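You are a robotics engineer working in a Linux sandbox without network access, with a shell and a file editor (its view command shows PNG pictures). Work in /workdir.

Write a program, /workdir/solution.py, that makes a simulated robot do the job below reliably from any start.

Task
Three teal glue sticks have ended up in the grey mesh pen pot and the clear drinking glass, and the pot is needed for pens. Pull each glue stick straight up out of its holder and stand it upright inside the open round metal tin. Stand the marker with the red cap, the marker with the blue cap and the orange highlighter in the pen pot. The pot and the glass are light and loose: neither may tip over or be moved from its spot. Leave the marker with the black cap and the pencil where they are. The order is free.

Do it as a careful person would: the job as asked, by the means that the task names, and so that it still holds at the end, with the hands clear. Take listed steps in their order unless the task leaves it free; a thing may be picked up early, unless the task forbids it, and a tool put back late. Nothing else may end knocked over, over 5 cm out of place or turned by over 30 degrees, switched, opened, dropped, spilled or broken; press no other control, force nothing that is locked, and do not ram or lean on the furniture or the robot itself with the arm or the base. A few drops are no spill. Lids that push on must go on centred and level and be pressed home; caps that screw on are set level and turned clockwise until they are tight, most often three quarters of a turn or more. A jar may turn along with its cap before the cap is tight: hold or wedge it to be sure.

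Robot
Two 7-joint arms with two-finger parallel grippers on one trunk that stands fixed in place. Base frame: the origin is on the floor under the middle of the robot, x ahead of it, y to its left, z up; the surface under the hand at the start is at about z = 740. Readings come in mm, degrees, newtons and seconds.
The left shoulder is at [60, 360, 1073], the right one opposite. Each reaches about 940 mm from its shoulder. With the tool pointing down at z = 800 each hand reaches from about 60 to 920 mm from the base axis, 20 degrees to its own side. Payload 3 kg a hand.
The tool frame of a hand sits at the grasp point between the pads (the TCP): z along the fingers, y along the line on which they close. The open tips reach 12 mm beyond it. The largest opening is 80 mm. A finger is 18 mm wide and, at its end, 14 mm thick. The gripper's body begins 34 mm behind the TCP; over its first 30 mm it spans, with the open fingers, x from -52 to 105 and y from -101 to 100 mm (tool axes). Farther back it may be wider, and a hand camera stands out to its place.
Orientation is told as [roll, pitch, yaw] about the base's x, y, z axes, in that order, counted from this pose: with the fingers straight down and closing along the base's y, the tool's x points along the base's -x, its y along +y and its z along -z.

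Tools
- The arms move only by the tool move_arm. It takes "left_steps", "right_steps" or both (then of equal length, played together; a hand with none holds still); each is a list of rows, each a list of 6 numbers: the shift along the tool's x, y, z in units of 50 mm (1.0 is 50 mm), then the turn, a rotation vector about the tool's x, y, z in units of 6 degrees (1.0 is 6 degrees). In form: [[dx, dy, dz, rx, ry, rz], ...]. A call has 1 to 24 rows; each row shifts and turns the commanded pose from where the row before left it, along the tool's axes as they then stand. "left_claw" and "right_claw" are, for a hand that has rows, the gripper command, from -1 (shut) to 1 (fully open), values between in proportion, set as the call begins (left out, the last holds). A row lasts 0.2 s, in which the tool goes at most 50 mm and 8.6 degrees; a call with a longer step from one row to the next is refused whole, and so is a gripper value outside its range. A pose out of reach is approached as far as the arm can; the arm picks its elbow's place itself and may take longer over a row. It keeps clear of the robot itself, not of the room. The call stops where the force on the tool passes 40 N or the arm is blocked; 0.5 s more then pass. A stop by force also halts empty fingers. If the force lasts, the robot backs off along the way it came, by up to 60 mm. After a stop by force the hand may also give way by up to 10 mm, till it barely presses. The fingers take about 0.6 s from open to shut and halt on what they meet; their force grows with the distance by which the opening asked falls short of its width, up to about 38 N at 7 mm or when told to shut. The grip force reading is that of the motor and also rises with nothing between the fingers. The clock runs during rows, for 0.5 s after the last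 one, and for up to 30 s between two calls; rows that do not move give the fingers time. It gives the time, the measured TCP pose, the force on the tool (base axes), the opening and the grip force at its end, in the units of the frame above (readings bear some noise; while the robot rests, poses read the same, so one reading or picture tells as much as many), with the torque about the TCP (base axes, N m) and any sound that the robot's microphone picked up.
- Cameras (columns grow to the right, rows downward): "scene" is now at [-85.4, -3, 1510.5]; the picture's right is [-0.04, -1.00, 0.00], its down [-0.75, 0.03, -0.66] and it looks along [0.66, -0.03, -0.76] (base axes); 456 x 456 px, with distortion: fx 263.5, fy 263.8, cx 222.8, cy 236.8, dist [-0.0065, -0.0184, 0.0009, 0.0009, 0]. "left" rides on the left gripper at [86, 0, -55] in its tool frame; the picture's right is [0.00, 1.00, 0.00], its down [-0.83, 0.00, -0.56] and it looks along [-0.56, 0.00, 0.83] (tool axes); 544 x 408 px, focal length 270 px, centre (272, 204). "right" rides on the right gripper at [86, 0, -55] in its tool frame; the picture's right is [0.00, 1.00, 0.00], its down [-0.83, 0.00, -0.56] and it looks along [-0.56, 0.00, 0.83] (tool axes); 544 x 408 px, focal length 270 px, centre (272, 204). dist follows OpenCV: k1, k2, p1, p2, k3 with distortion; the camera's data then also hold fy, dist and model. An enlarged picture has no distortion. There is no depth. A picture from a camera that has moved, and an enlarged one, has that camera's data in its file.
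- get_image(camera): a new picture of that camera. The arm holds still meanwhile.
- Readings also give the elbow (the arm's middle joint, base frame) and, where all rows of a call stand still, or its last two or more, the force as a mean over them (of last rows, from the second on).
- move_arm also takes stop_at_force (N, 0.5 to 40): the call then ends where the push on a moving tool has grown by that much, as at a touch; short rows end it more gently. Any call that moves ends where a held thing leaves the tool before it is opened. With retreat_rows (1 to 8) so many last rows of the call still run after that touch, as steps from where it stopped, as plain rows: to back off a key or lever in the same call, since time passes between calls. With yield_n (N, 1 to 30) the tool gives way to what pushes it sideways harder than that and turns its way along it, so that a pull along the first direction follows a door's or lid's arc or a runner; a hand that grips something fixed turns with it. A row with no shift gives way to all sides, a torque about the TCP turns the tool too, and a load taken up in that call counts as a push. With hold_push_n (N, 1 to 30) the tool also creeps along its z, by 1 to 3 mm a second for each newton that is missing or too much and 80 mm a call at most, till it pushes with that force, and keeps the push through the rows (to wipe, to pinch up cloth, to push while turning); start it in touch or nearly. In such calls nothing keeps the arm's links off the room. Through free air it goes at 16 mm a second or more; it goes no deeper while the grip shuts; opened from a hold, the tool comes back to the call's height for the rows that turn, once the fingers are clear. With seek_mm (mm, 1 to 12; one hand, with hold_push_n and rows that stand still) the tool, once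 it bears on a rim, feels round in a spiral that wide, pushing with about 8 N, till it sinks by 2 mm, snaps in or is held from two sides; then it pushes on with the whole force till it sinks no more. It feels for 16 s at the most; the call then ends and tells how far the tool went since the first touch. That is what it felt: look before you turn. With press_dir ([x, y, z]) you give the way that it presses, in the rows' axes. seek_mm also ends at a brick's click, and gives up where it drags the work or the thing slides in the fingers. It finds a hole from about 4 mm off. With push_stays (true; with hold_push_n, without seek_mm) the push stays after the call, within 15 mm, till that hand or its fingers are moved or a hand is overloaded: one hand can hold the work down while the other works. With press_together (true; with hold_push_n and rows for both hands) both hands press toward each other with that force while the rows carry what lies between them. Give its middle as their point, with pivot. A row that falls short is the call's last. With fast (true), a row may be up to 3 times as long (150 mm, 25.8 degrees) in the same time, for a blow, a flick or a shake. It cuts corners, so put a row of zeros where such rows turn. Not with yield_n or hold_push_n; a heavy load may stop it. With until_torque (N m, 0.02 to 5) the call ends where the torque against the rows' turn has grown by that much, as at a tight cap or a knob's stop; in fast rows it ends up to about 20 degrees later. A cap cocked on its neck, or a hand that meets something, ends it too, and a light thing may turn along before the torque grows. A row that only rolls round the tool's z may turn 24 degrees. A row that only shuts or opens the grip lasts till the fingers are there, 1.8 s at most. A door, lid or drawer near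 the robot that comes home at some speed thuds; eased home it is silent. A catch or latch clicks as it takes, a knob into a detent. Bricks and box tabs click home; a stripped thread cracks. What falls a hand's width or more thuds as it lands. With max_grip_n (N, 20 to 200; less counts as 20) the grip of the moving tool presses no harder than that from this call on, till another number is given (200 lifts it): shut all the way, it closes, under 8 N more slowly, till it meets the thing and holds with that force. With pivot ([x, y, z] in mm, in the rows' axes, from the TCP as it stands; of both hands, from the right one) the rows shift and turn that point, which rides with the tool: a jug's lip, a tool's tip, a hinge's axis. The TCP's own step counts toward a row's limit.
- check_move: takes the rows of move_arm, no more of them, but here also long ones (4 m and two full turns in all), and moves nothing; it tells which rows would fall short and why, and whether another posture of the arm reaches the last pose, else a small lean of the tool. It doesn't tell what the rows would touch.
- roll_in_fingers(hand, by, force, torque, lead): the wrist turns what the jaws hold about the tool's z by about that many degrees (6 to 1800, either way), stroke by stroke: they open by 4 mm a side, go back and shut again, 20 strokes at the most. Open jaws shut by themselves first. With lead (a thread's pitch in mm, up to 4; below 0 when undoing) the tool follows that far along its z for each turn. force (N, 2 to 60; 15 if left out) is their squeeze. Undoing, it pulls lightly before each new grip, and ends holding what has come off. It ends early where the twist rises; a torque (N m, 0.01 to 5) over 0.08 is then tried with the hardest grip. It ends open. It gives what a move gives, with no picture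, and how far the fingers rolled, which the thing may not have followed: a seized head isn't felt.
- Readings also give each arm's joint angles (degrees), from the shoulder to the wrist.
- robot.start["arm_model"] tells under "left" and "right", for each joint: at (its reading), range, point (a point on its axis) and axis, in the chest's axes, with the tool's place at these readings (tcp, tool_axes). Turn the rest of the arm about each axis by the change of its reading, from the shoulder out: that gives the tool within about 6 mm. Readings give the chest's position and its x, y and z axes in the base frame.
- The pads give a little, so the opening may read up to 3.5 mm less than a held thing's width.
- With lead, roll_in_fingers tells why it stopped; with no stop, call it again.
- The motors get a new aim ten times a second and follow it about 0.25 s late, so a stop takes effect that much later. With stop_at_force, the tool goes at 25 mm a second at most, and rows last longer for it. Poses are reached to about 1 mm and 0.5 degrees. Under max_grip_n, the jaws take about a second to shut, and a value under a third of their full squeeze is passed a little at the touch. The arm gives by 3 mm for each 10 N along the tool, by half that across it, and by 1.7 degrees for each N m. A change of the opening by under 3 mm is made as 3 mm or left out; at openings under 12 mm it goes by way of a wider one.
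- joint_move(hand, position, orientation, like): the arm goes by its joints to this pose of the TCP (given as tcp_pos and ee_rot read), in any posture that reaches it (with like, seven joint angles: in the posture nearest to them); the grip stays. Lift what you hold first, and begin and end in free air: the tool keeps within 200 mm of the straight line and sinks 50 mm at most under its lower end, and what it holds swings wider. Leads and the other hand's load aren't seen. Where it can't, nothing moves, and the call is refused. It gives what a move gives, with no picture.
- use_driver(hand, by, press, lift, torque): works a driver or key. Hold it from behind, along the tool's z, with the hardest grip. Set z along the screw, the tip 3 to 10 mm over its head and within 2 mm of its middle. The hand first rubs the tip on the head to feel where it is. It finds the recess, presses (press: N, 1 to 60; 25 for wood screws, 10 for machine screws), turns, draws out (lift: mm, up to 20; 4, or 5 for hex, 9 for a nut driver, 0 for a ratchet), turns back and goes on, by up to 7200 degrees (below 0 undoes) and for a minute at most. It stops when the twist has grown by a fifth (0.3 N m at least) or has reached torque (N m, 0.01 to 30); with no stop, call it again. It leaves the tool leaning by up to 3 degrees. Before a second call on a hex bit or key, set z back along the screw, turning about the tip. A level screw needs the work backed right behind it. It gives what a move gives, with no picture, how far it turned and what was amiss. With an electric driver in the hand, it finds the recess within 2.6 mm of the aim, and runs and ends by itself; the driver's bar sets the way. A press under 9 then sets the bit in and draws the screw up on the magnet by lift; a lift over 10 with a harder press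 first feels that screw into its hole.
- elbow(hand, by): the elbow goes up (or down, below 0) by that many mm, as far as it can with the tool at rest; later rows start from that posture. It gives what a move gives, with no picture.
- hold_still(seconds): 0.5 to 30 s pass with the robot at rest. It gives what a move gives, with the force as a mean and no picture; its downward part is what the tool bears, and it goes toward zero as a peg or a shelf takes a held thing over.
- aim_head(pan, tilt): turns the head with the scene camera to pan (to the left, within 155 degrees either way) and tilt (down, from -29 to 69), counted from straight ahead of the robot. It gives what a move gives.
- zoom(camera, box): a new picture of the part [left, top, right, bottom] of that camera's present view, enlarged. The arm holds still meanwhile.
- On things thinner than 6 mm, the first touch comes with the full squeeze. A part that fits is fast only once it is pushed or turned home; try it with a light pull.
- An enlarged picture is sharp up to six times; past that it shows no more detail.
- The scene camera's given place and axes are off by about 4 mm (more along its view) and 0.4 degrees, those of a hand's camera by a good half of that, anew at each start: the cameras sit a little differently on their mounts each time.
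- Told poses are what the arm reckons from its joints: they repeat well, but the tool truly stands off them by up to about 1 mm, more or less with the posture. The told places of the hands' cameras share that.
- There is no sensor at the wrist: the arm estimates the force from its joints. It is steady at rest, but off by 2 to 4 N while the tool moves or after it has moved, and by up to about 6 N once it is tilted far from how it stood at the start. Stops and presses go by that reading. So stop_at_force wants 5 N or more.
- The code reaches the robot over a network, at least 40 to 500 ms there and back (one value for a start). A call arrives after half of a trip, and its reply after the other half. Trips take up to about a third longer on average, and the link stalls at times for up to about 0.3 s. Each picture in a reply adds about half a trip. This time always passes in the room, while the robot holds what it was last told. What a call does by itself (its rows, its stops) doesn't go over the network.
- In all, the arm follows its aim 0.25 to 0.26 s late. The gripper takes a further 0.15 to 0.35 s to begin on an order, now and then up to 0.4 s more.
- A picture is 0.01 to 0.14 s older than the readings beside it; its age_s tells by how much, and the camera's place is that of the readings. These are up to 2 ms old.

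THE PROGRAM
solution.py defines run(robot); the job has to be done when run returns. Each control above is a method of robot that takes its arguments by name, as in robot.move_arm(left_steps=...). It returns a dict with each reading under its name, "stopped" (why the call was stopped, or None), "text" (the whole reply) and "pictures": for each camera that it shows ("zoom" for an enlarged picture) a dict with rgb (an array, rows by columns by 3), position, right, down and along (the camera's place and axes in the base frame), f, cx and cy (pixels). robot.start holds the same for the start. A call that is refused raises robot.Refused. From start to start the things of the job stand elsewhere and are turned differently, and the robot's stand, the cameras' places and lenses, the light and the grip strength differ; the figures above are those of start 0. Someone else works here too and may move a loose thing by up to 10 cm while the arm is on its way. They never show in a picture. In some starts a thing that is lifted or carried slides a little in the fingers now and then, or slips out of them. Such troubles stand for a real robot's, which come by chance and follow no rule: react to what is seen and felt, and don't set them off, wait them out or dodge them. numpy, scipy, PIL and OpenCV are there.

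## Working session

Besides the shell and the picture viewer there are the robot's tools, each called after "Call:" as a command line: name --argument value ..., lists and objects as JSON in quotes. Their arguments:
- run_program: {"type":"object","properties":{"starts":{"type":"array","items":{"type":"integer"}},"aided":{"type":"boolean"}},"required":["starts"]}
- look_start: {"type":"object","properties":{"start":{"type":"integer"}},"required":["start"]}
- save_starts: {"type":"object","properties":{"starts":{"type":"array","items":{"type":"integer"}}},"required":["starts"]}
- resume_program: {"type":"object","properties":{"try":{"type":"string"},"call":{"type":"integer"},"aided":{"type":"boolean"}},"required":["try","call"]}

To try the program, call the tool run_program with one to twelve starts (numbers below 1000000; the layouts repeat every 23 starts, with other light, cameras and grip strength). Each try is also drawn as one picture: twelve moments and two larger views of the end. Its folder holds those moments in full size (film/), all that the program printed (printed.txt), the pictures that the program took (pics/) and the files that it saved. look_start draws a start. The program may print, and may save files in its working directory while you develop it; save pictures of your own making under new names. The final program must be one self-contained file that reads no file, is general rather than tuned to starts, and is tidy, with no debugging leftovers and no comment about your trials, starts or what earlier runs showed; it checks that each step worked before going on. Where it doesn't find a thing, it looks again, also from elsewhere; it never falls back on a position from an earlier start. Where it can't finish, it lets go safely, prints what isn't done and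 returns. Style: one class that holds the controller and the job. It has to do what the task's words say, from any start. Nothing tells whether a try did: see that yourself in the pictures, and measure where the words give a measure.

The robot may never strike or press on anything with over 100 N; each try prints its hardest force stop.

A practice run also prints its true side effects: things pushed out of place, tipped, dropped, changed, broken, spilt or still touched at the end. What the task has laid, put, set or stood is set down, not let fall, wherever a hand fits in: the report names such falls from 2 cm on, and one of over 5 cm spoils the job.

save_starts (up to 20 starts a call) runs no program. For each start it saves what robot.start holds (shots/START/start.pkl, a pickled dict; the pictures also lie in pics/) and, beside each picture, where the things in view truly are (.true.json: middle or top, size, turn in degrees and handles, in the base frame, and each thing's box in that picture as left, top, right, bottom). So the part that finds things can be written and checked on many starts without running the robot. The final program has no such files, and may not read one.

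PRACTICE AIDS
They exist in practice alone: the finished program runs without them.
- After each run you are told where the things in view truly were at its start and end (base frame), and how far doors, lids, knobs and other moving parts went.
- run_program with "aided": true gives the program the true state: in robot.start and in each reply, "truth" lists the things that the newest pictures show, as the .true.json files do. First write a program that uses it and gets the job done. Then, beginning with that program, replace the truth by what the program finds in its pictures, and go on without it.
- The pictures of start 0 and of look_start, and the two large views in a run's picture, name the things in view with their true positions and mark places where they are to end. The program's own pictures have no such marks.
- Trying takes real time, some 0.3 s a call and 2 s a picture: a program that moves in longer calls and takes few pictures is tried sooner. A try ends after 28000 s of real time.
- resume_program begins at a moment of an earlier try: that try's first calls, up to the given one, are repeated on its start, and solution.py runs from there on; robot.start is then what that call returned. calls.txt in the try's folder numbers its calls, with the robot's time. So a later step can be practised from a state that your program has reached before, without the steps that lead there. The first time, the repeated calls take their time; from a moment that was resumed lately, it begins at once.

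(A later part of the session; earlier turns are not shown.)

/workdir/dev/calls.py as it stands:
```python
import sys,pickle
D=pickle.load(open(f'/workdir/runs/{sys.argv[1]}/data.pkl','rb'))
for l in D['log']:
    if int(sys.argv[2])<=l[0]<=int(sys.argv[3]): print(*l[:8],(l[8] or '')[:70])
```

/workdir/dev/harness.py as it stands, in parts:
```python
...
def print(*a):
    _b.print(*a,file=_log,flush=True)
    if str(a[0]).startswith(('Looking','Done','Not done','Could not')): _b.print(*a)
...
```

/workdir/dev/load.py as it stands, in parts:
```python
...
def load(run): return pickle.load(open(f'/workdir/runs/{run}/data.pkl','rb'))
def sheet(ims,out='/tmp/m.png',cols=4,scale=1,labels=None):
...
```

```bash
cd /workdir/runs; sed -n '220,262p' 017_start12/log.txt | cut -c1-160; echo; grep -n -B8 "pot is not where" 017_start22/log.txt | cut -c1-160; grep -h "pot \[" 017_start*/log.txt | grep -o "q0\.[0-9]*" | sort | uniq -c | awk '{printf "%s:%s ",$2,$1}'; echo; grep -h " tin \[" 017_start*/log.txt | grep -o "q0\.[0-9]" | sort | uniq -c | awk '{printf "%s:%s ",$2,$1}'; echo;  grep -h " glass \[" 017_start*/log.txt | grep -o "q0\.[0-9]" | sort | uniq -c | awk '{printf "%s:%s ",$2,$1}'
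```

```text
Looking again: the blue marker left the fingers.
#403 t663 SURVEY
     weak glass [678.4, -299.0] 0.36
       ? None blue[721.0, 134.0, 749.0] el0 az-2 q0.62 e[-0.6, 1.5, 0.7] t36/-1
       ? None high[855.0, -453.0, 748.0] el0 az149 q0.37
#412 t673 inspect right glass
     glass [679.5, -300.4] q0.67 d1.8 e [-0.5, -0.4]
#417 t684 inspect right tin
     tin [588.8, -124.8] q0.61 d0.2 e [-1.2, 0.2]
       ? tin glue[571.0, -153.0, 792.0] el90 az0 q0.44 e[-1.0, 0.3, 0.5] t0/-70
       ? tin glue[622.0, -125.0, 792.0] el90 az0 q0.51 e[-0.4, 0.5, 0.5] t0/-130
       ? tin glue[572.0, -97.0, 792.0] el90 az0 q0.42 e[-0.8, 0.7, 0.5] t0/-130
#421 t688 inspect right pot
     pot [690.4, 50.0] q0.56 d2.0 e [0.4, -0.0]
       ? pot red [680.0, 28.0, 812.0] el-90 az0 q0.48 e[-1.2, -1.3, 0.5] t90/-84
       ? pot high[711.0, 52.0, 805.0] el90 az0 q0.73 e[-0.0, -0.7, 0.0] t90/-85
     plan ('left', [769.9, 132.6, 753.0], 'yaw -2 pitch 0 open 41.4 gap 7.4 cost 13.9') 0.0s
#427 t698 FETCH blue[721.0, 134.0, 749.0] el0 az-2 q0.62 e[-0.6, 1.5, 0.7] t36/-1
     refit blue[721.0, 134.0, 749.0] el0 az-2 q0.57 e[-1.3, 1.0, 0.7] t36/-1
     plan ('left', [769.2, 132.5, 753.0], 'yaw -2 pitch 0 open 41.4 gap 7.4 cost 13.1') 0.0s
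#438 t712    lowered off [0.5, 0.1, -0.2] q [25, 61, -10, 71, 12, 48, 10]
#440 t717 DELIVER w 18.3
     weak pot [688.2, 49.6] 0.34
Looking again: the pot is not where it was.
#442 t719 SURVEY
#451 t732 inspect right glass
     glass [679.4, -300.2] q0.67 d0.8 e [-0.6, -0.2]
#456 t742 inspect right tin
     tin [590.8, -124.6] q0.62 d0.8 e [0.8, 0.4]
       ? tin glue[571.0, -153.0, 792.0] el90 az0 q0.44 e[-1.0, 0.2, 0.5] t0/-70
       ? tin glue[621.0, -125.0, 792.0] el90 az0 q0.50 e[-0.6, 0.4, 0.5] t0/-130
       ? tin glue[572.0, -97.0, 792.0] el90 az0 q0.42 e[-0.8, 0.5, 0.5] t0/-130
#460 t746 inspect right pot
     pot [690.1, 50.1] q0.59 d1.8 e [0.1, 0.1]
       ? pot red [680.0, 28.0, 812.0] el-90 az0 q0.48 e[-1.2, -1.4, 0.5] t90/-84
       ? pot high[711.0, 52.0, 805.0] el90 az0 q0.74 e[-0.1, -0.7, 0.0] t90/-85
#464 t751 DELIVER w 18.3
     weak pot [687.9, 49.5] 0.34
Looking again: the pot is not where it was.
#467 t760 SURVEY
     weak glass [678.2, -299.1] 0.30
#476 t773 inspect right glass
     glass [679.5, -300.3] q0.68 d1.7 e [-0.5, -0.3]

228-       ? pot blue[760.0, -44.0, 812.0] el90 az0 q0.50 e[1.8, -0.3, 0.5] t90/-77
229-     plan ('left', [700.0, 118.4, 755.5], 'yaw -13 pitch 22 open 40.6 gap 12.0 cost 2.8') 0.1s
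230-#413 t622 FETCH high[650.0, 130.0, 748.0] el0 az-13 q0.73 e[1.3, 0.7, 0.3] t18/-13
231-     refit high[649.0, 129.0, 748.0] el0 az-14 q0.89 e[-0.3, 0.4, 0.3] t18/-13
232-     plan ('left', [698.2, 117.5, 755.5], 'yaw -14 pitch 22 open 40.6 gap 12.0 cost 2.4') 0.0s
233-#421 t633    lowered off [0.6, -0.5, 0.9] q [33, 66, -21, 62, 22, 78, -3]
234-#423 t638 DELIVER w 16.0
235-     weak pot [738.8, -51.3] 0.38
236:Looking again: the pot is not where it was.
q0.39:1 q0.42:2 q0.44:1 q0.45:3 q0.46:2 q0.47:2 q0.48:2 q0.49:2 q0.50:5 q0.51:11 q0.52:2 q0.53:8 q0.54:15 q0.55:5 q0.56:9 q0.57:15 q0.58:10 q0.59:13 q0.60:8 q0.61:5 q0.62:4 q0.63:11 q0.64:9 q0.65:10 q0.66:6 q0.67:6 q0.68:2 q0.69:3 q0.70:7 q0.71:6 q0.72:4 q0.73:3 q0.74:2 q0.76:3 q0.77:2 q0.78:1 q0.79:3 q0.80:4 q0.81:1 q0.82:2 q0.83:1 q0.86:1 q0.87:1 
q0.4:2 q0.5:22 q0.6:112 q0.7:43 
q0.4:1 q0.5:18 q0.6:78 q0.7:22 q0.8:2 
```

```bash
cd /workdir/runs; for k in 5 11 12 17; do echo == $k; grep -n -B5 "fell short" 017_start$k/log.txt | cut -c1-200; done; echo; grep -n -B12 "did not close" 017_start3/log.txt 017_start5/log.txt | cut -c1-190 | grep -v "inspect\|? tin\| tin \[\|glass"
```

```text
== 5
270-     weak glass [730.8, -401.3] 0.39
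271-       ? None blue[685.0, 123.0, 749.0] el0 az41 q0.76 e[-0.6, -1.6, -0.3] t179/40
272-#487 t913 inspect right glass
273-     glass [729.3, -400.7] q0.63 d1.5 e [-0.7, -0.7]
274-#492 t925 inspect right tin
275:Looking again: the right hand fell short: out of reach.
== 11
171-     tin [552.5, -109.8] q0.65 d1.4 e [-0.5, 0.2]
172-       ? tin glue[584.0, -107.0, 792.0] el90 az0 q0.45 e[-0.8, 0.1, 0.5] t0/-60
173-       ? tin glue[534.0, -82.0, 792.0] el90 az0 q0.45 e[-0.8, 0.3, 0.5] t0/-130
174-       ? tin glue[550.0, -144.0, 792.0] el90 az0 q0.44 e[-0.5, 0.1, 0.5] t0/0
175-#324 t514 inspect right pot
176:Looking again: the right hand fell short: out of reach.
== 12
364-     tin [588.8, -124.7] q0.60 d0.5 e [-1.2, 0.3]
365-       ? tin glue[571.0, -153.0, 792.0] el90 az0 q0.44 e[-0.9, 0.1, 0.5] t0/-70
366-       ? tin glue[622.0, -125.0, 792.0] el90 az0 q0.51 e[-0.5, 0.4, 0.5] t0/-130
367-       ? tin glue[572.0, -97.0, 792.0] el90 az0 q0.43 e[-0.8, 0.9, 0.5] t0/-130
368-#636 t1039 inspect right pot
369:Looking again: the right hand fell short: out of reach.
== 17
197-       ? pot red [712.0, -48.0, 812.0] el-90 az0 q0.53 e[0.4, -1.1, 0.5] t90/-5
198-       ? pot high[687.0, -71.0, 805.0] el-90 az0 q0.57 e[0.9, -0.9, 0.0] t90/-106
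199-     plan ('left', [726.8, 387.2, 755.5], 'yaw 63 pitch 22 open 41.4 gap 12.0 cost 1.7') 0.0s
200-#366 t551 FETCH blue[705.0, 344.0, 749.0] el0 az63 q0.76 e[-0.5, -0.9, -0.3] t0/63
201-      #367 t555 left [726.9, 387.2, 854.3] F [0.8, 1.6, 0.5] stopped in row 18 (left hand): the force on the tool passed  
202:Looking again: the left hand fell short: stopped in row 18 (left hand): the force on the tool passed its limit at 40 N (the readings are from after the stop); the commanded pose is now the measure

017_start3/log.txt-110-     plan ('left', [662.0, 10.2, 856.0], 'yaw -90 pitch -56 open 23.6 gap 5.7 cost 0.8') 0.2s
017_start3/log.txt-111-      #234 t452 left [662.0, 9.8, 856.7] F [0.1, -0.4, 2.6] stopped in row 8 (left hand): the force on the tool changed  
017_start3/log.txt-112-#234 t452    lowered off [0.0, -0.4, 0.7] q [-27, 62, 58, 106, 18, 22, -101]
017_start3/log.txt-114-     pot [640.1, 0.7] q0.59 d0.9 e [0.1, 0.7]
017_start3/log.txt-115-       ? pot red [628.0, -17.0, 812.0] el90 az0 q0.49 e[-1.0, -0.1, 0.5] t90/113
017_start3/log.txt-116-       ? pot high[662.0, 5.0, 805.0] el-90 az0 q0.55 e[0.4, -0.2, 0.0] t90/-95
017_start3/log.txt-117-     plan ('left', [700.7, 342.9, 755.9], 'yaw -37 pitch 30 open 41.4 gap 12.0 cost 0.8') 0.0s
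017_start3/log.txt-118-#241 t464 FETCH blue[662.0, 372.0, 749.0] el0 az-37 q0.83 e[0.1, 2.3, -0.3] t0/-37
017_start3/log.txt-119-     refit blue[662.0, 372.0, 749.0] el0 az-37 q0.79 e[0.2, 1.8, -0.3] t0/-37
017_start3/log.txt-120-     plan ('left', [700.8, 342.6, 755.9], 'yaw -37 pitch 30 open 41.4 gap 12.0 cost 0.9') 0.0s
017_start3/log.txt-121-#249 t479    lowered off [-0.4, -0.1, -0.4] q [0, 58, 8, 74, -22, 76, -20]
017_start3/log.txt:122:Looking again: the fingers did not close on the blue marker.
--
017_start5/log.txt-101-     held red [730.0, -70.0, 938.0] el-89 az142 e[-1.0, 0.7, -0.4] t90/154 fit [0.2, -1.0, 1.5, -0.0, 1.3] q1.95 moved 1.9 -> red [730.0, -72.0, 939.0] el-89 az130 e[-
017_start5/log.txt-102-     plan ('left', [727.7, -60.5, 858.6], 'yaw -80 pitch -60 open 24.4 gap 6.4 cost 0.8') 0.2s
017_start5/log.txt-103-      #199 t347 left [727.1, -59.9, 859.1] F [-0.3, -0.8, 2.1] stopped in row 8 (left hand): the force on the tool changed  
017_start5/log.txt-104-#199 t347    lowered off [-0.6, 0.6, 0.5] q [-14, 70, 57, 88, 22, 15, -97]
017_start5/log.txt-106-     pot [738.2, -49.6] q0.67 d0.3 e [-1.8, 0.4]
017_start5/log.txt-107-       ? pot red [728.0, -67.0, 812.0] el-90 az0 q0.53 e[-2.3, -0.1, 0.5] t90/-83
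017_start5/log.txt-108-     plan ('left', [603.2, 119.0, 755.9], 'yaw -99 pitch 30 open 40.6 gap 12.0 cost 0.8') 0.1s
017_start5/log.txt-109-#206 t359 FETCH high[611.0, 169.0, 748.0] el0 az-99 q0.82 e[-1.2, -0.6, 0.3] t0/-99
017_start5/log.txt-110-     refit high[611.0, 171.0, 748.0] el0 az-99 q0.90 e[-0.8, 1.2, 0.3] t0/-99
017_start5/log.txt-111-     plan ('left', [603.3, 120.8, 755.9], 'yaw -99 pitch 30 open 40.6 gap 12.0 cost 0.9') 0.0s
017_start5/log.txt-112-#214 t374    lowered off [0.4, 0.1, 0.4] q [23, 44, 8, 104, -43, 54, -38]
017_start5/log.txt:113:Looking again: the fingers did not close on the highlighter.
```

```bash
cd /workdir/dev; python3 calls.py 017_start3 247 252; echo; python3 calls.py 017_start5 213 217; echo; python3 calls.py 017_start5 488 496; echo; python3 calls.py 017_start11 320 328; echo; python3 calls.py 017_start12 633 640; echo;  python3 calls.py 017_start17 336 341; python3 calls.py 017_start17 364 369; grep -n "^ *367\|^ *368" /workdir/runs/017_start17/calls.txt | cut -c1-300
```

```text
247 475.3 left [700.4, 342.4, 787.8] [-0.2, 30.1, -37.4] 40.9 [-1.0, -0.1, -0.2] [0, 54, 8, 76, -22, 78, -21] 
248 477.4 left [700.5, 342.7, 760.8] [-0.2, 30.2, -37.4] 40.9 [-1.0, -0.9, -0.7] [0, 57, 8, 75, -22, 76, -20] 
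249 479.4 left [700.4, 342.5, 755.5] [-0.2, 30.1, -37.4] 40.9 [-0.1, -1.5, -1.9] [0, 58, 8, 74, -22, 76, -20] 
250 480.9 left [700.5, 342.5, 755.6] [-0.2, 30.1, -37.0] 0.0 [0.9, -1.4, -1.4] [0, 58, 8, 74, -22, 76, -20] 
251 482.6 left [700.5, 342.6, 755.7] [-0.2, 30.1, -37.0] 41.6 [0.9, -1.4, -1.3] [0, 58, 8, 74, -22, 76, -20] 
252 486.5 left [701.5, 342.4, 964.2] [-0.2, 30.1, -37.0] 41.6 [0.5, -2.8, -1.8] [0, 40, 9, 74, -20, 94, -25] 

213 372.5 left [603.4, 120.9, 761.0] [-0.2, 30.1, -99.2] 41.0 [1.0, -0.5, 0.1] [23, 43, 8, 104, -43, 54, -38] 
214 374.5 left [603.7, 120.9, 756.3] [-0.2, 30.1, -99.2] 41.0 [1.1, 0.7, 1.0] [23, 44, 8, 104, -43, 54, -38] 
215 375.9 left [603.7, 120.9, 756.4] [-0.2, 30.1, -99.2] 0.0 [1.0, 0.7, 1.1] [23, 44, 8, 104, -43, 54, -38] 
216 377.2 left [603.6, 120.9, 756.4] [-0.2, 30.1, -99.2] 40.0 [1.0, 0.7, 1.0] [23, 44, 8, 104, -43, 54, -38] 
217 381.1 left [603.9, 120.0, 964.4] [-0.2, 30.1, -99.2] 40.0 [0.5, -0.6, -1.3] [21, 22, 12, 106, -34, 70, -50] 

488 920.5 left [479.4, 389.4, 1099.8] [-0.1, -0.1, 0.0] 0.0 [-0.4, -2.9, -0.9] [12, -24, -15, 139, -6, 65, 2] 
489 922.8 right [713.3, -340.3, 962.6] [-0.2, 0.2, -0.2] 32.0 [-3.5, -0.3, 0.4] [-3, 25, 5, 101, -3, 55, 4] 
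491 924.7 right [712.7, -470.3, 962.6] [-0.1, 0.2, -0.3] 32.0 [-0.1, 1.7, -1.6] [-11, 26, 2, 99, -1, 55, -8] 
493 928.4 right [616.1, -284.2, 962.2] [-0.2, 0.2, -0.3] 32.0 [0.0, 1.6, -0.8] [0, 10, 8, 123, -2, 47, 10] 
495 930.9 right [617.4, -114.1, 962.0] [-0.2, 0.2, -0.3] 32.0 [-1.2, 0.8, -1.3] [12, 18, 13, 112, -5, 51, 28] 
496 932.0 right [617.3, -113.8, 965.2] [-0.2, 0.2, -0.3] 32.0 [-1.2, 0.7, -1.5] [12, 18, 13, 112, -5, 51, 28] 

321 512.7 right [501.9, -197.3, 964.7] [-0.5, -0.1, 0.5] 31.9 [0.6, 1.3, -1.3] [4, -4, 16, 141, 1, 44, 19] 
323 514.3 right [500.4, -27.0, 962.6] [-0.6, 0.0, 0.5] 31.9 [-0.7, 1.3, -1.5] [14, 10, 24, 124, -6, 47, 41] 
325 518.0 right [619.3, -16.3, 962.5] [-0.5, 0.1, 0.5] 31.9 [-0.5, 0.6, -1.9] [12, 27, 22, 100, -12, 56, 39] 
327 519.6 right [617.7, 114.1, 961.0] [-0.5, 0.0, 0.6] 31.9 [-0.7, -0.5, -1.0] [25, 41, 22, 76, -16, 65, 48] 
328 520.6 right [618.1, 113.6, 965.6] [0.0, 0.0, 0.5] 31.9 [-0.3, -0.3, -2.0] [25, 41, 22, 77, -16, 65, 48] 

633 1036.5 right [541.1, -211.7, 967.9] [0.0, -0.1, 0.0] 31.3 [-1.4, 1.0, 2.9] [20, 0, -3, 134, 0, 45, 17] 
635 1038.9 right [540.5, -42.7, 968.3] [0.1, -0.1, 0.0] 31.3 [0.2, 1.7, 3.6] [29, 12, 5, 120, -1, 49, 34] 
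637 1042.4 right [673.3, -18.1, 968.6] [0.0, -0.1, 0.0] 31.3 [0.5, 1.2, 1.2] [28, 33, 1, 87, -1, 60, 30] 
639 1044.0 right [665.4, 105.6, 969.2] [0.0, -0.2, 0.0] 31.3 [-2.0, -1.0, 2.5] [36, 47, 2, 64, -2, 70, 38] 
640 1045.3 left [499.5, 330.6, 1078.8] [0.0, 0.0, -0.2] 16.5 [-1.2, -0.9, -1.2] [-11, -19, 14, 138, 5, 62, 0] 

336 499.5 left [682.4, 304.0, 788.2] [0.2, 29.9, -116.5] 41.8 [0.8, 0.7, 1.3] [22, 38, -14, 112, -44, 29, -66] 
337 500.5 left [682.4, 304.2, 788.2] [0.2, 29.9, -116.5] 41.8 [0.9, 0.6, 1.3] [22, 38, -14, 112, -44, 29, -66] 
338 501.5 left [683.3, 304.9, 787.1] [0.2, 29.9, -116.5] 41.8 [0.6, -0.3, 1.0] [22, 39, -14, 112, -44, 29, -66] 
339 503.4 left [683.3, 304.7, 760.7] [0.2, 29.9, -116.5] 41.8 [0.4, 0.2, 1.4] [22, 42, -15, 110, -45, 28, -64] 
340 505.2 left [683.2, 305.1, 755.8] [0.1, 29.9, -116.6] 41.8 [0.0, -0.2, 4.3] [22, 43, -15, 110, -45, 27, -64] 
341 506.9 left [683.1, 304.8, 755.8] [0.1, 29.9, -116.6] 15.8 [0.1, -0.2, 4.5] [22, 43, -15, 110, -45, 27, -64] 
365 550.8 right [478.8, -391.7, 1099.5] [-0.1, -0.1, 0.0] 31.7 [0.1, -0.2, -1.0] [5, -24, -9, 139, -4, 65, -1] 
367 555.0 left [726.9, 387.2, 854.3] [0.0, 21.9, 62.6] 0.0 [0.8, 1.6, 0.5] [-7, 43, 0, 86, 20, 65, 45] stopped in row 18 (left hand): the force on the tool passed its limit 
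368 557.2 left [728.2, 388.2, 964.4] [0.0, 21.9, 62.7] 0.0 [1.4, 0.9, -0.6] [-7, 35, 0, 83, 19, 76, 48] 
369 560.6 left [481.9, 391.4, 1100.9] [-0.4, 0.2, -0.1] 0.0 [0.1, -0.6, 0.9] [1, -23, -5, 138, -2, 65, -3] 
367:367 555.0 s move_arm
368:368 557.2 s move_arm
```

```bash
cd /workdir/dev; python3 - <<'E'
from load import *
D=load('017_start17')
S=[s for s in D['shots'] if 342<s['n']<380 and s['hand']=='left']
print([(s['n'],s['tag'],s['pose'][0].round()) for s in S])
cl=np.clip(D['desk']['clutter'],0,255); ed=D['desk']['edge']
m=np.dstack([(cl>0)*200,np.clip(ed,0,255),(cl>0)*0]).astype(np.uint8)[::-1,::-1]
sheet([s['pic']['rgb'] for s in S[:2]]+[m],cols=3)
E
```

```text
[(345, 'survey', array([ 440.,  300., 1050.])), (351, 'survey', array([ 440.,   90., 1050.])), (371, 'survey', array([ 502.,  331., 1081.])), (377, 'survey', array([ 501.,  111., 1082.]))]
```

View /tmp/m.png

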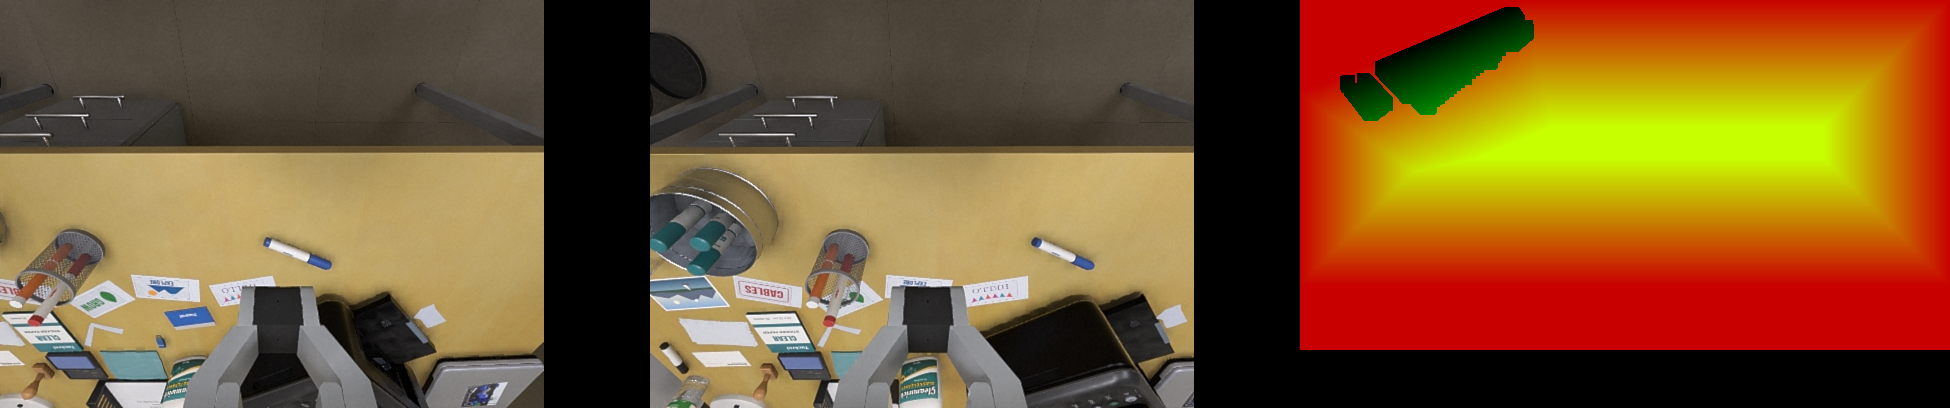

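```bash
cd /workdir/dev; grep -n "? pot\|inspect.*pot" ../runs/017_start3/log.txt | tail -22 | cut -c1-120; grep -n "? pot\|inspect.*pot" ../runs/017_start14/log.txt | tail -17 | cut -c1-120;  python3 - <<'E'
from load import *
ims=[];L=[]
for r in ('017_start3','017_start14'):
    D=load(r)
    S=[s for s in D['shots'] if s['tag']=='inspect pot'][-2:]
    ims+=[s['pic']['rgb'] for s in S]; L+=[(r,s['n']) for s in S]
sheet(ims,cols=4,labels=L,scale=.8)
E
```

```text
204:#385 t727 inspect right pot
206:       ? pot red [628.0, -18.0, 812.0] el90 az0 q0.45 e[-1.1, -1.0, 0.5] t90/113
207:       ? pot blue[631.0, 20.0, 812.0] el90 az0 q0.49 e[0.0, -0.7, 0.5] t90/-77
216:#406 t759 inspect right pot
218:       ? pot red [627.0, -18.0, 812.0] el90 az0 q0.43 e[-1.8, -0.7, 0.5] t90/113
219:       ? pot blue[631.0, 20.0, 812.0] el90 az0 q0.49 e[0.3, -0.6, 0.5] t90/-77
220:       ? pot high[662.0, 4.0, 805.0] el-90 az0 q0.17 e[-0.3, -0.2, 0.0] t90/-95
229:#427 t792 inspect right pot
231:       ? pot red [627.0, -18.0, 812.0] el90 az0 q0.44 e[-1.6, -0.8, 0.5] t90/113
232:       ? pot blue[631.0, 20.0, 812.0] el90 az0 q0.49 e[0.3, -0.6, 0.5] t90/-77
233:       ? pot high[662.0, 4.0, 805.0] el-90 az0 q0.17 e[-0.2, -0.1, 0.0] t90/-95
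243:#448 t828 inspect right pot
245:       ? pot red [627.0, -18.0, 812.0] el90 az0 q0.45 e[-1.9, -0.7, 0.5] t90/113
246:       ? pot blue[631.0, 20.0, 812.0] el90 az0 q0.50 e[-0.0, -0.7, 0.5] t90/-77
247:       ? pot high[662.0, 4.0, 805.0] el-90 az0 q0.17 e[-0.5, -0.1, 0.0] t90/-95
256:#469 t860 inspect right pot
258:       ? pot red [627.0, -18.0, 812.0] el90 az0 q0.45 e[-1.7, -1.0, 0.5] t90/113
259:       ? pot blue[631.0, 20.0, 812.0] el90 az0 q0.48 e[-0.1, -0.9, 0.5] t90/-77
268:#490 t892 inspect right pot
270:       ? pot red [627.0, -18.0, 812.0] el90 az0 q0.44 e[-1.8, -0.9, 0.5] t90/113
271:       ? pot blue[631.0, 20.0, 812.0] el90 az0 q0.49 e[0.2, -0.7, 0.5] t90/-77
272:       ? pot high[662.0, 4.0, 805.0] el-90 az0 q0.17 e[-0.3, -0.1, 0.0] t90/-95
182:       ? pot high[707.0, 9.0, 805.0] el90 az0 q0.24 e[-0.9, -0.3, 0.0] t90/-95
191:#342 t563 inspect right pot
193:       ? pot red [685.0, -10.0, 812.0] el-90 az0 q0.56 e[0.5, 0.4, 0.5] t90/117
194:       ? pot blue[681.0, 22.0, 812.0] el-90 az0 q0.51 e[-2.0, -1.3, 0.5] t90/-76
195:       ? pot high[707.0, 9.0, 805.0] el90 az0 q0.24 e[-0.7, -0.4, 0.0] t90/-95
204:#363 t597 inspect right pot
206:       ? pot red [684.0, -10.0, 812.0] el-90 az0 q0.58 e[0.4, 0.5, 0.5] t90/117
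207:       ? pot blue[681.0, 22.0, 812.0] el-90 az0 q0.53 e[-2.0, -1.3, 0.5] t90/-76
208:       ? pot high[707.0, 8.0, 805.0] el90 az0 q0.23 e[-0.8, -0.5, 0.0] t90/-95
217:#384 t627 inspect right pot
219:       ? pot red [684.0, -10.0, 812.0] el-90 az0 q0.56 e[0.3, 0.5, 0.5] t90/117
220:       ? pot blue[681.0, 22.0, 812.0] el-90 az0 q0.52 e[-2.2, -1.4, 0.5] t90/-76
221:       ? pot high[707.0, 8.0, 805.0] el90 az0 q0.23 e[-1.0, -0.6, 0.0] t90/-95
230:#405 t656 inspect right pot
232:       ? pot red [685.0, -10.0, 812.0] el-90 az0 q0.56 e[0.5, 0.4, 0.5] t90/117
233:       ? pot blue[681.0, 22.0, 812.0] el-90 az0 q0.52 e[-2.0, -1.4, 0.5] t90/-76
234:       ? pot high[707.0, 8.0, 805.0] el90 az0 q0.22 e[-0.8, -0.7, 0.0] t90/-95
```

View /tmp/m.png

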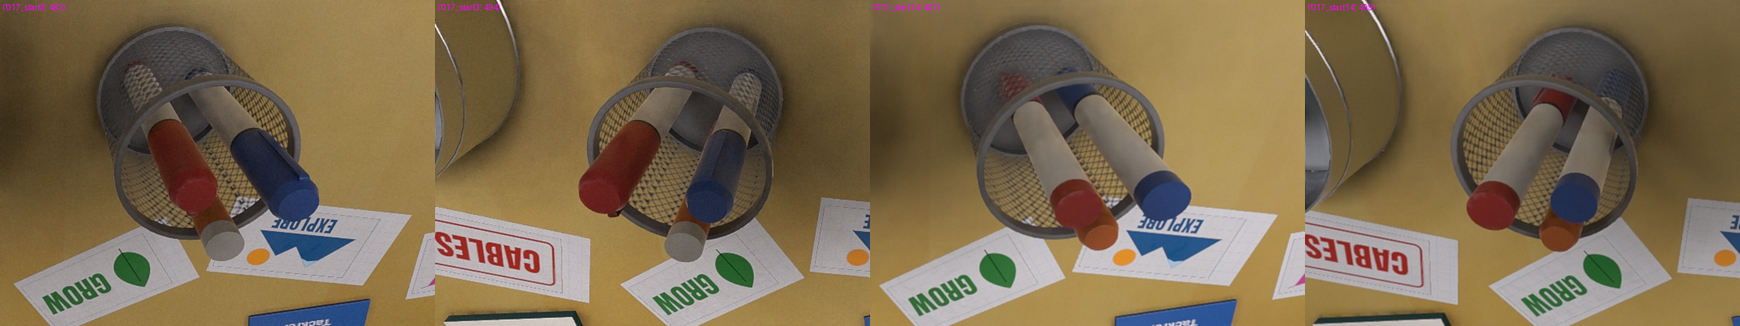

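```bash
cd /workdir/dev; python3 - <<'E'
from load import *
import main as M,re,glob
for k in (3,5,8,12,17):
    D=load(f'017_start{k}'); ed=D['desk']['edge']
    pot=D['shots'][-1]['holders'].get('pot')
    xs=[380+2*np.argmax(ed[:,(y+620)//2]>0) for y in (-300,0,300)]
    ys=-620+2*np.argmax(ed[(650-380)//2]>0)
    print(k,'front edge x',xs,'right edge y',ys,'pot',None if pot is None else pot.centre.round())
for k in (5,11,12,13,17,22):
    L=open(f'/workdir/runs/017_start{k}/log.txt').read().split('\n')
    for i,l in enumerate(L):
        m=re.match('Looking again: the (blue|red |high).* left the fingers',l)
        if m:
            f=[x for x in L[:i] if 'FETCH' in x][-1]; n=[x for x in L[i:] if '? None '+m[1] in x or '? pot '+m[1] in x][0]
            print(k,re.search(r'\[.*?\]',f)[0],'stop',re.search(r'\[.*?\]',L[i-1])[0],'->',n.strip()[:55])
E
```

```text
3 front edge x [np.int64(452), np.int64(450), np.int64(450)] right edge y -574 pot [639.  -0.]
5 front edge x [np.int64(550), np.int64(548), np.int64(548)] right edge y -620 pot [739. -51.]
8 front edge x [np.int64(456), np.int64(456), np.int64(456)] right edge y -524 pot [639.  50.]
12 front edge x [np.int64(508), np.int64(508), np.int64(508)] right edge y -524 pot [690.  50.]
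17 front edge x [np.int64(510), np.int64(510), np.int64(510)] right edge y -620 pot [691. -51.]
5 [663.0, 368.0, 749.0] stop [663.0, 415.4, 925.2] -> ? None blue[664.0, 369.0, 749.0] el0 az-87 q0.78 e[-0.4
5 [681.0, 40.0, 749.0] stop [677.6, 105.0, 1015.2] -> ? None blue[685.0, 123.0, 749.0] el0 az41 q0.76 e[-0.6,
5 [683.0, 41.0, 749.0] stop [676.5, 105.4, 1016.0] -> ? None blue[715.0, 128.0, 749.0] el0 az52 q0.73 e[-1.3,
11 [578.0, 241.0, 749.0] stop [619.6, 264.6, 873.4] -> ? None red [625.0, 260.0, 749.0] el0 az-141 q0.64 e[1.7
11 [646.0, 445.0, 748.0] stop [678.7, 409.8, 925.5] -> ? None high[638.0, 454.0, 748.0] el0 az-49 q0.81 e[-0.6
11 [638.0, 454.0, 748.0] stop [635.6, 261.0, 1011.2] -> ? None high[635.0, 292.0, 748.0] el0 az-29 q0.74 e[0.8,
12 [567.0, 137.0, 749.0] stop [557.0, 181.9, 849.5] -> ? None red [563.0, 138.0, 749.0] el0 az-77 q0.74 e[0.0,
12 [563.0, 138.0, 749.0] stop [551.8, 183.2, 814.0] -> ? None red [564.0, 140.0, 749.0] el0 az-76 q0.70 e[-0.0
12 [694.0, 188.0, 749.0] stop [682.2, 193.6, 814.8] -> ? None blue[691.0, 190.0, 749.0] el0 az154 q0.65 e[-0.1
12 [691.0, 190.0, 749.0] stop [679.0, 194.1, 822.5] -> ? None blue[688.0, 193.0, 749.0] el0 az154 q0.77 e[-1.2
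12 [680.0, 281.0, 749.0] stop [652.5, 115.0, 1016.8] -> ? None blue[721.0, 134.0, 749.0] el0 az-2 q0.62 e[-0.6,
13 [552.0, 89.0, 749.0] stop [667.5, 97.2, 987.0] -> ? None red [682.0, 104.0, 751.0] el2 az173 q0.73 e[1.3,
17 [705.0, 348.0, 749.0] stop [682.0, 305.1, 1008.1] -> ? None blue[705.0, 344.0, 749.0] el0 az63 q0.76 e[-0.5,
22 [634.0, 42.0, 749.0] stop [710.4, -22.1, 986.2] -> ? None red [677.0, 8.0, 797.0] el-50 az137 q0.61 e[-0.7
22 [687.0, 169.0, 753.0] stop [726.0, 139.1, 813.6] -> ? None blue[688.0, 170.0, 751.0] el2 az-41 q0.69 e[0.4,
22 [640.0, 278.0, 748.0] stop [686.4, 259.2, 833.5] -> ? None high[642.0, 271.0, 748.0] el0 az-24 q0.71 e[0.2,
22 [642.0, 271.0, 748.0] stop [698.2, 100.0, 1011.6] -> ? None high[650.0, 130.0, 748.0] el0 az-13 q0.73 e[1.3,
```

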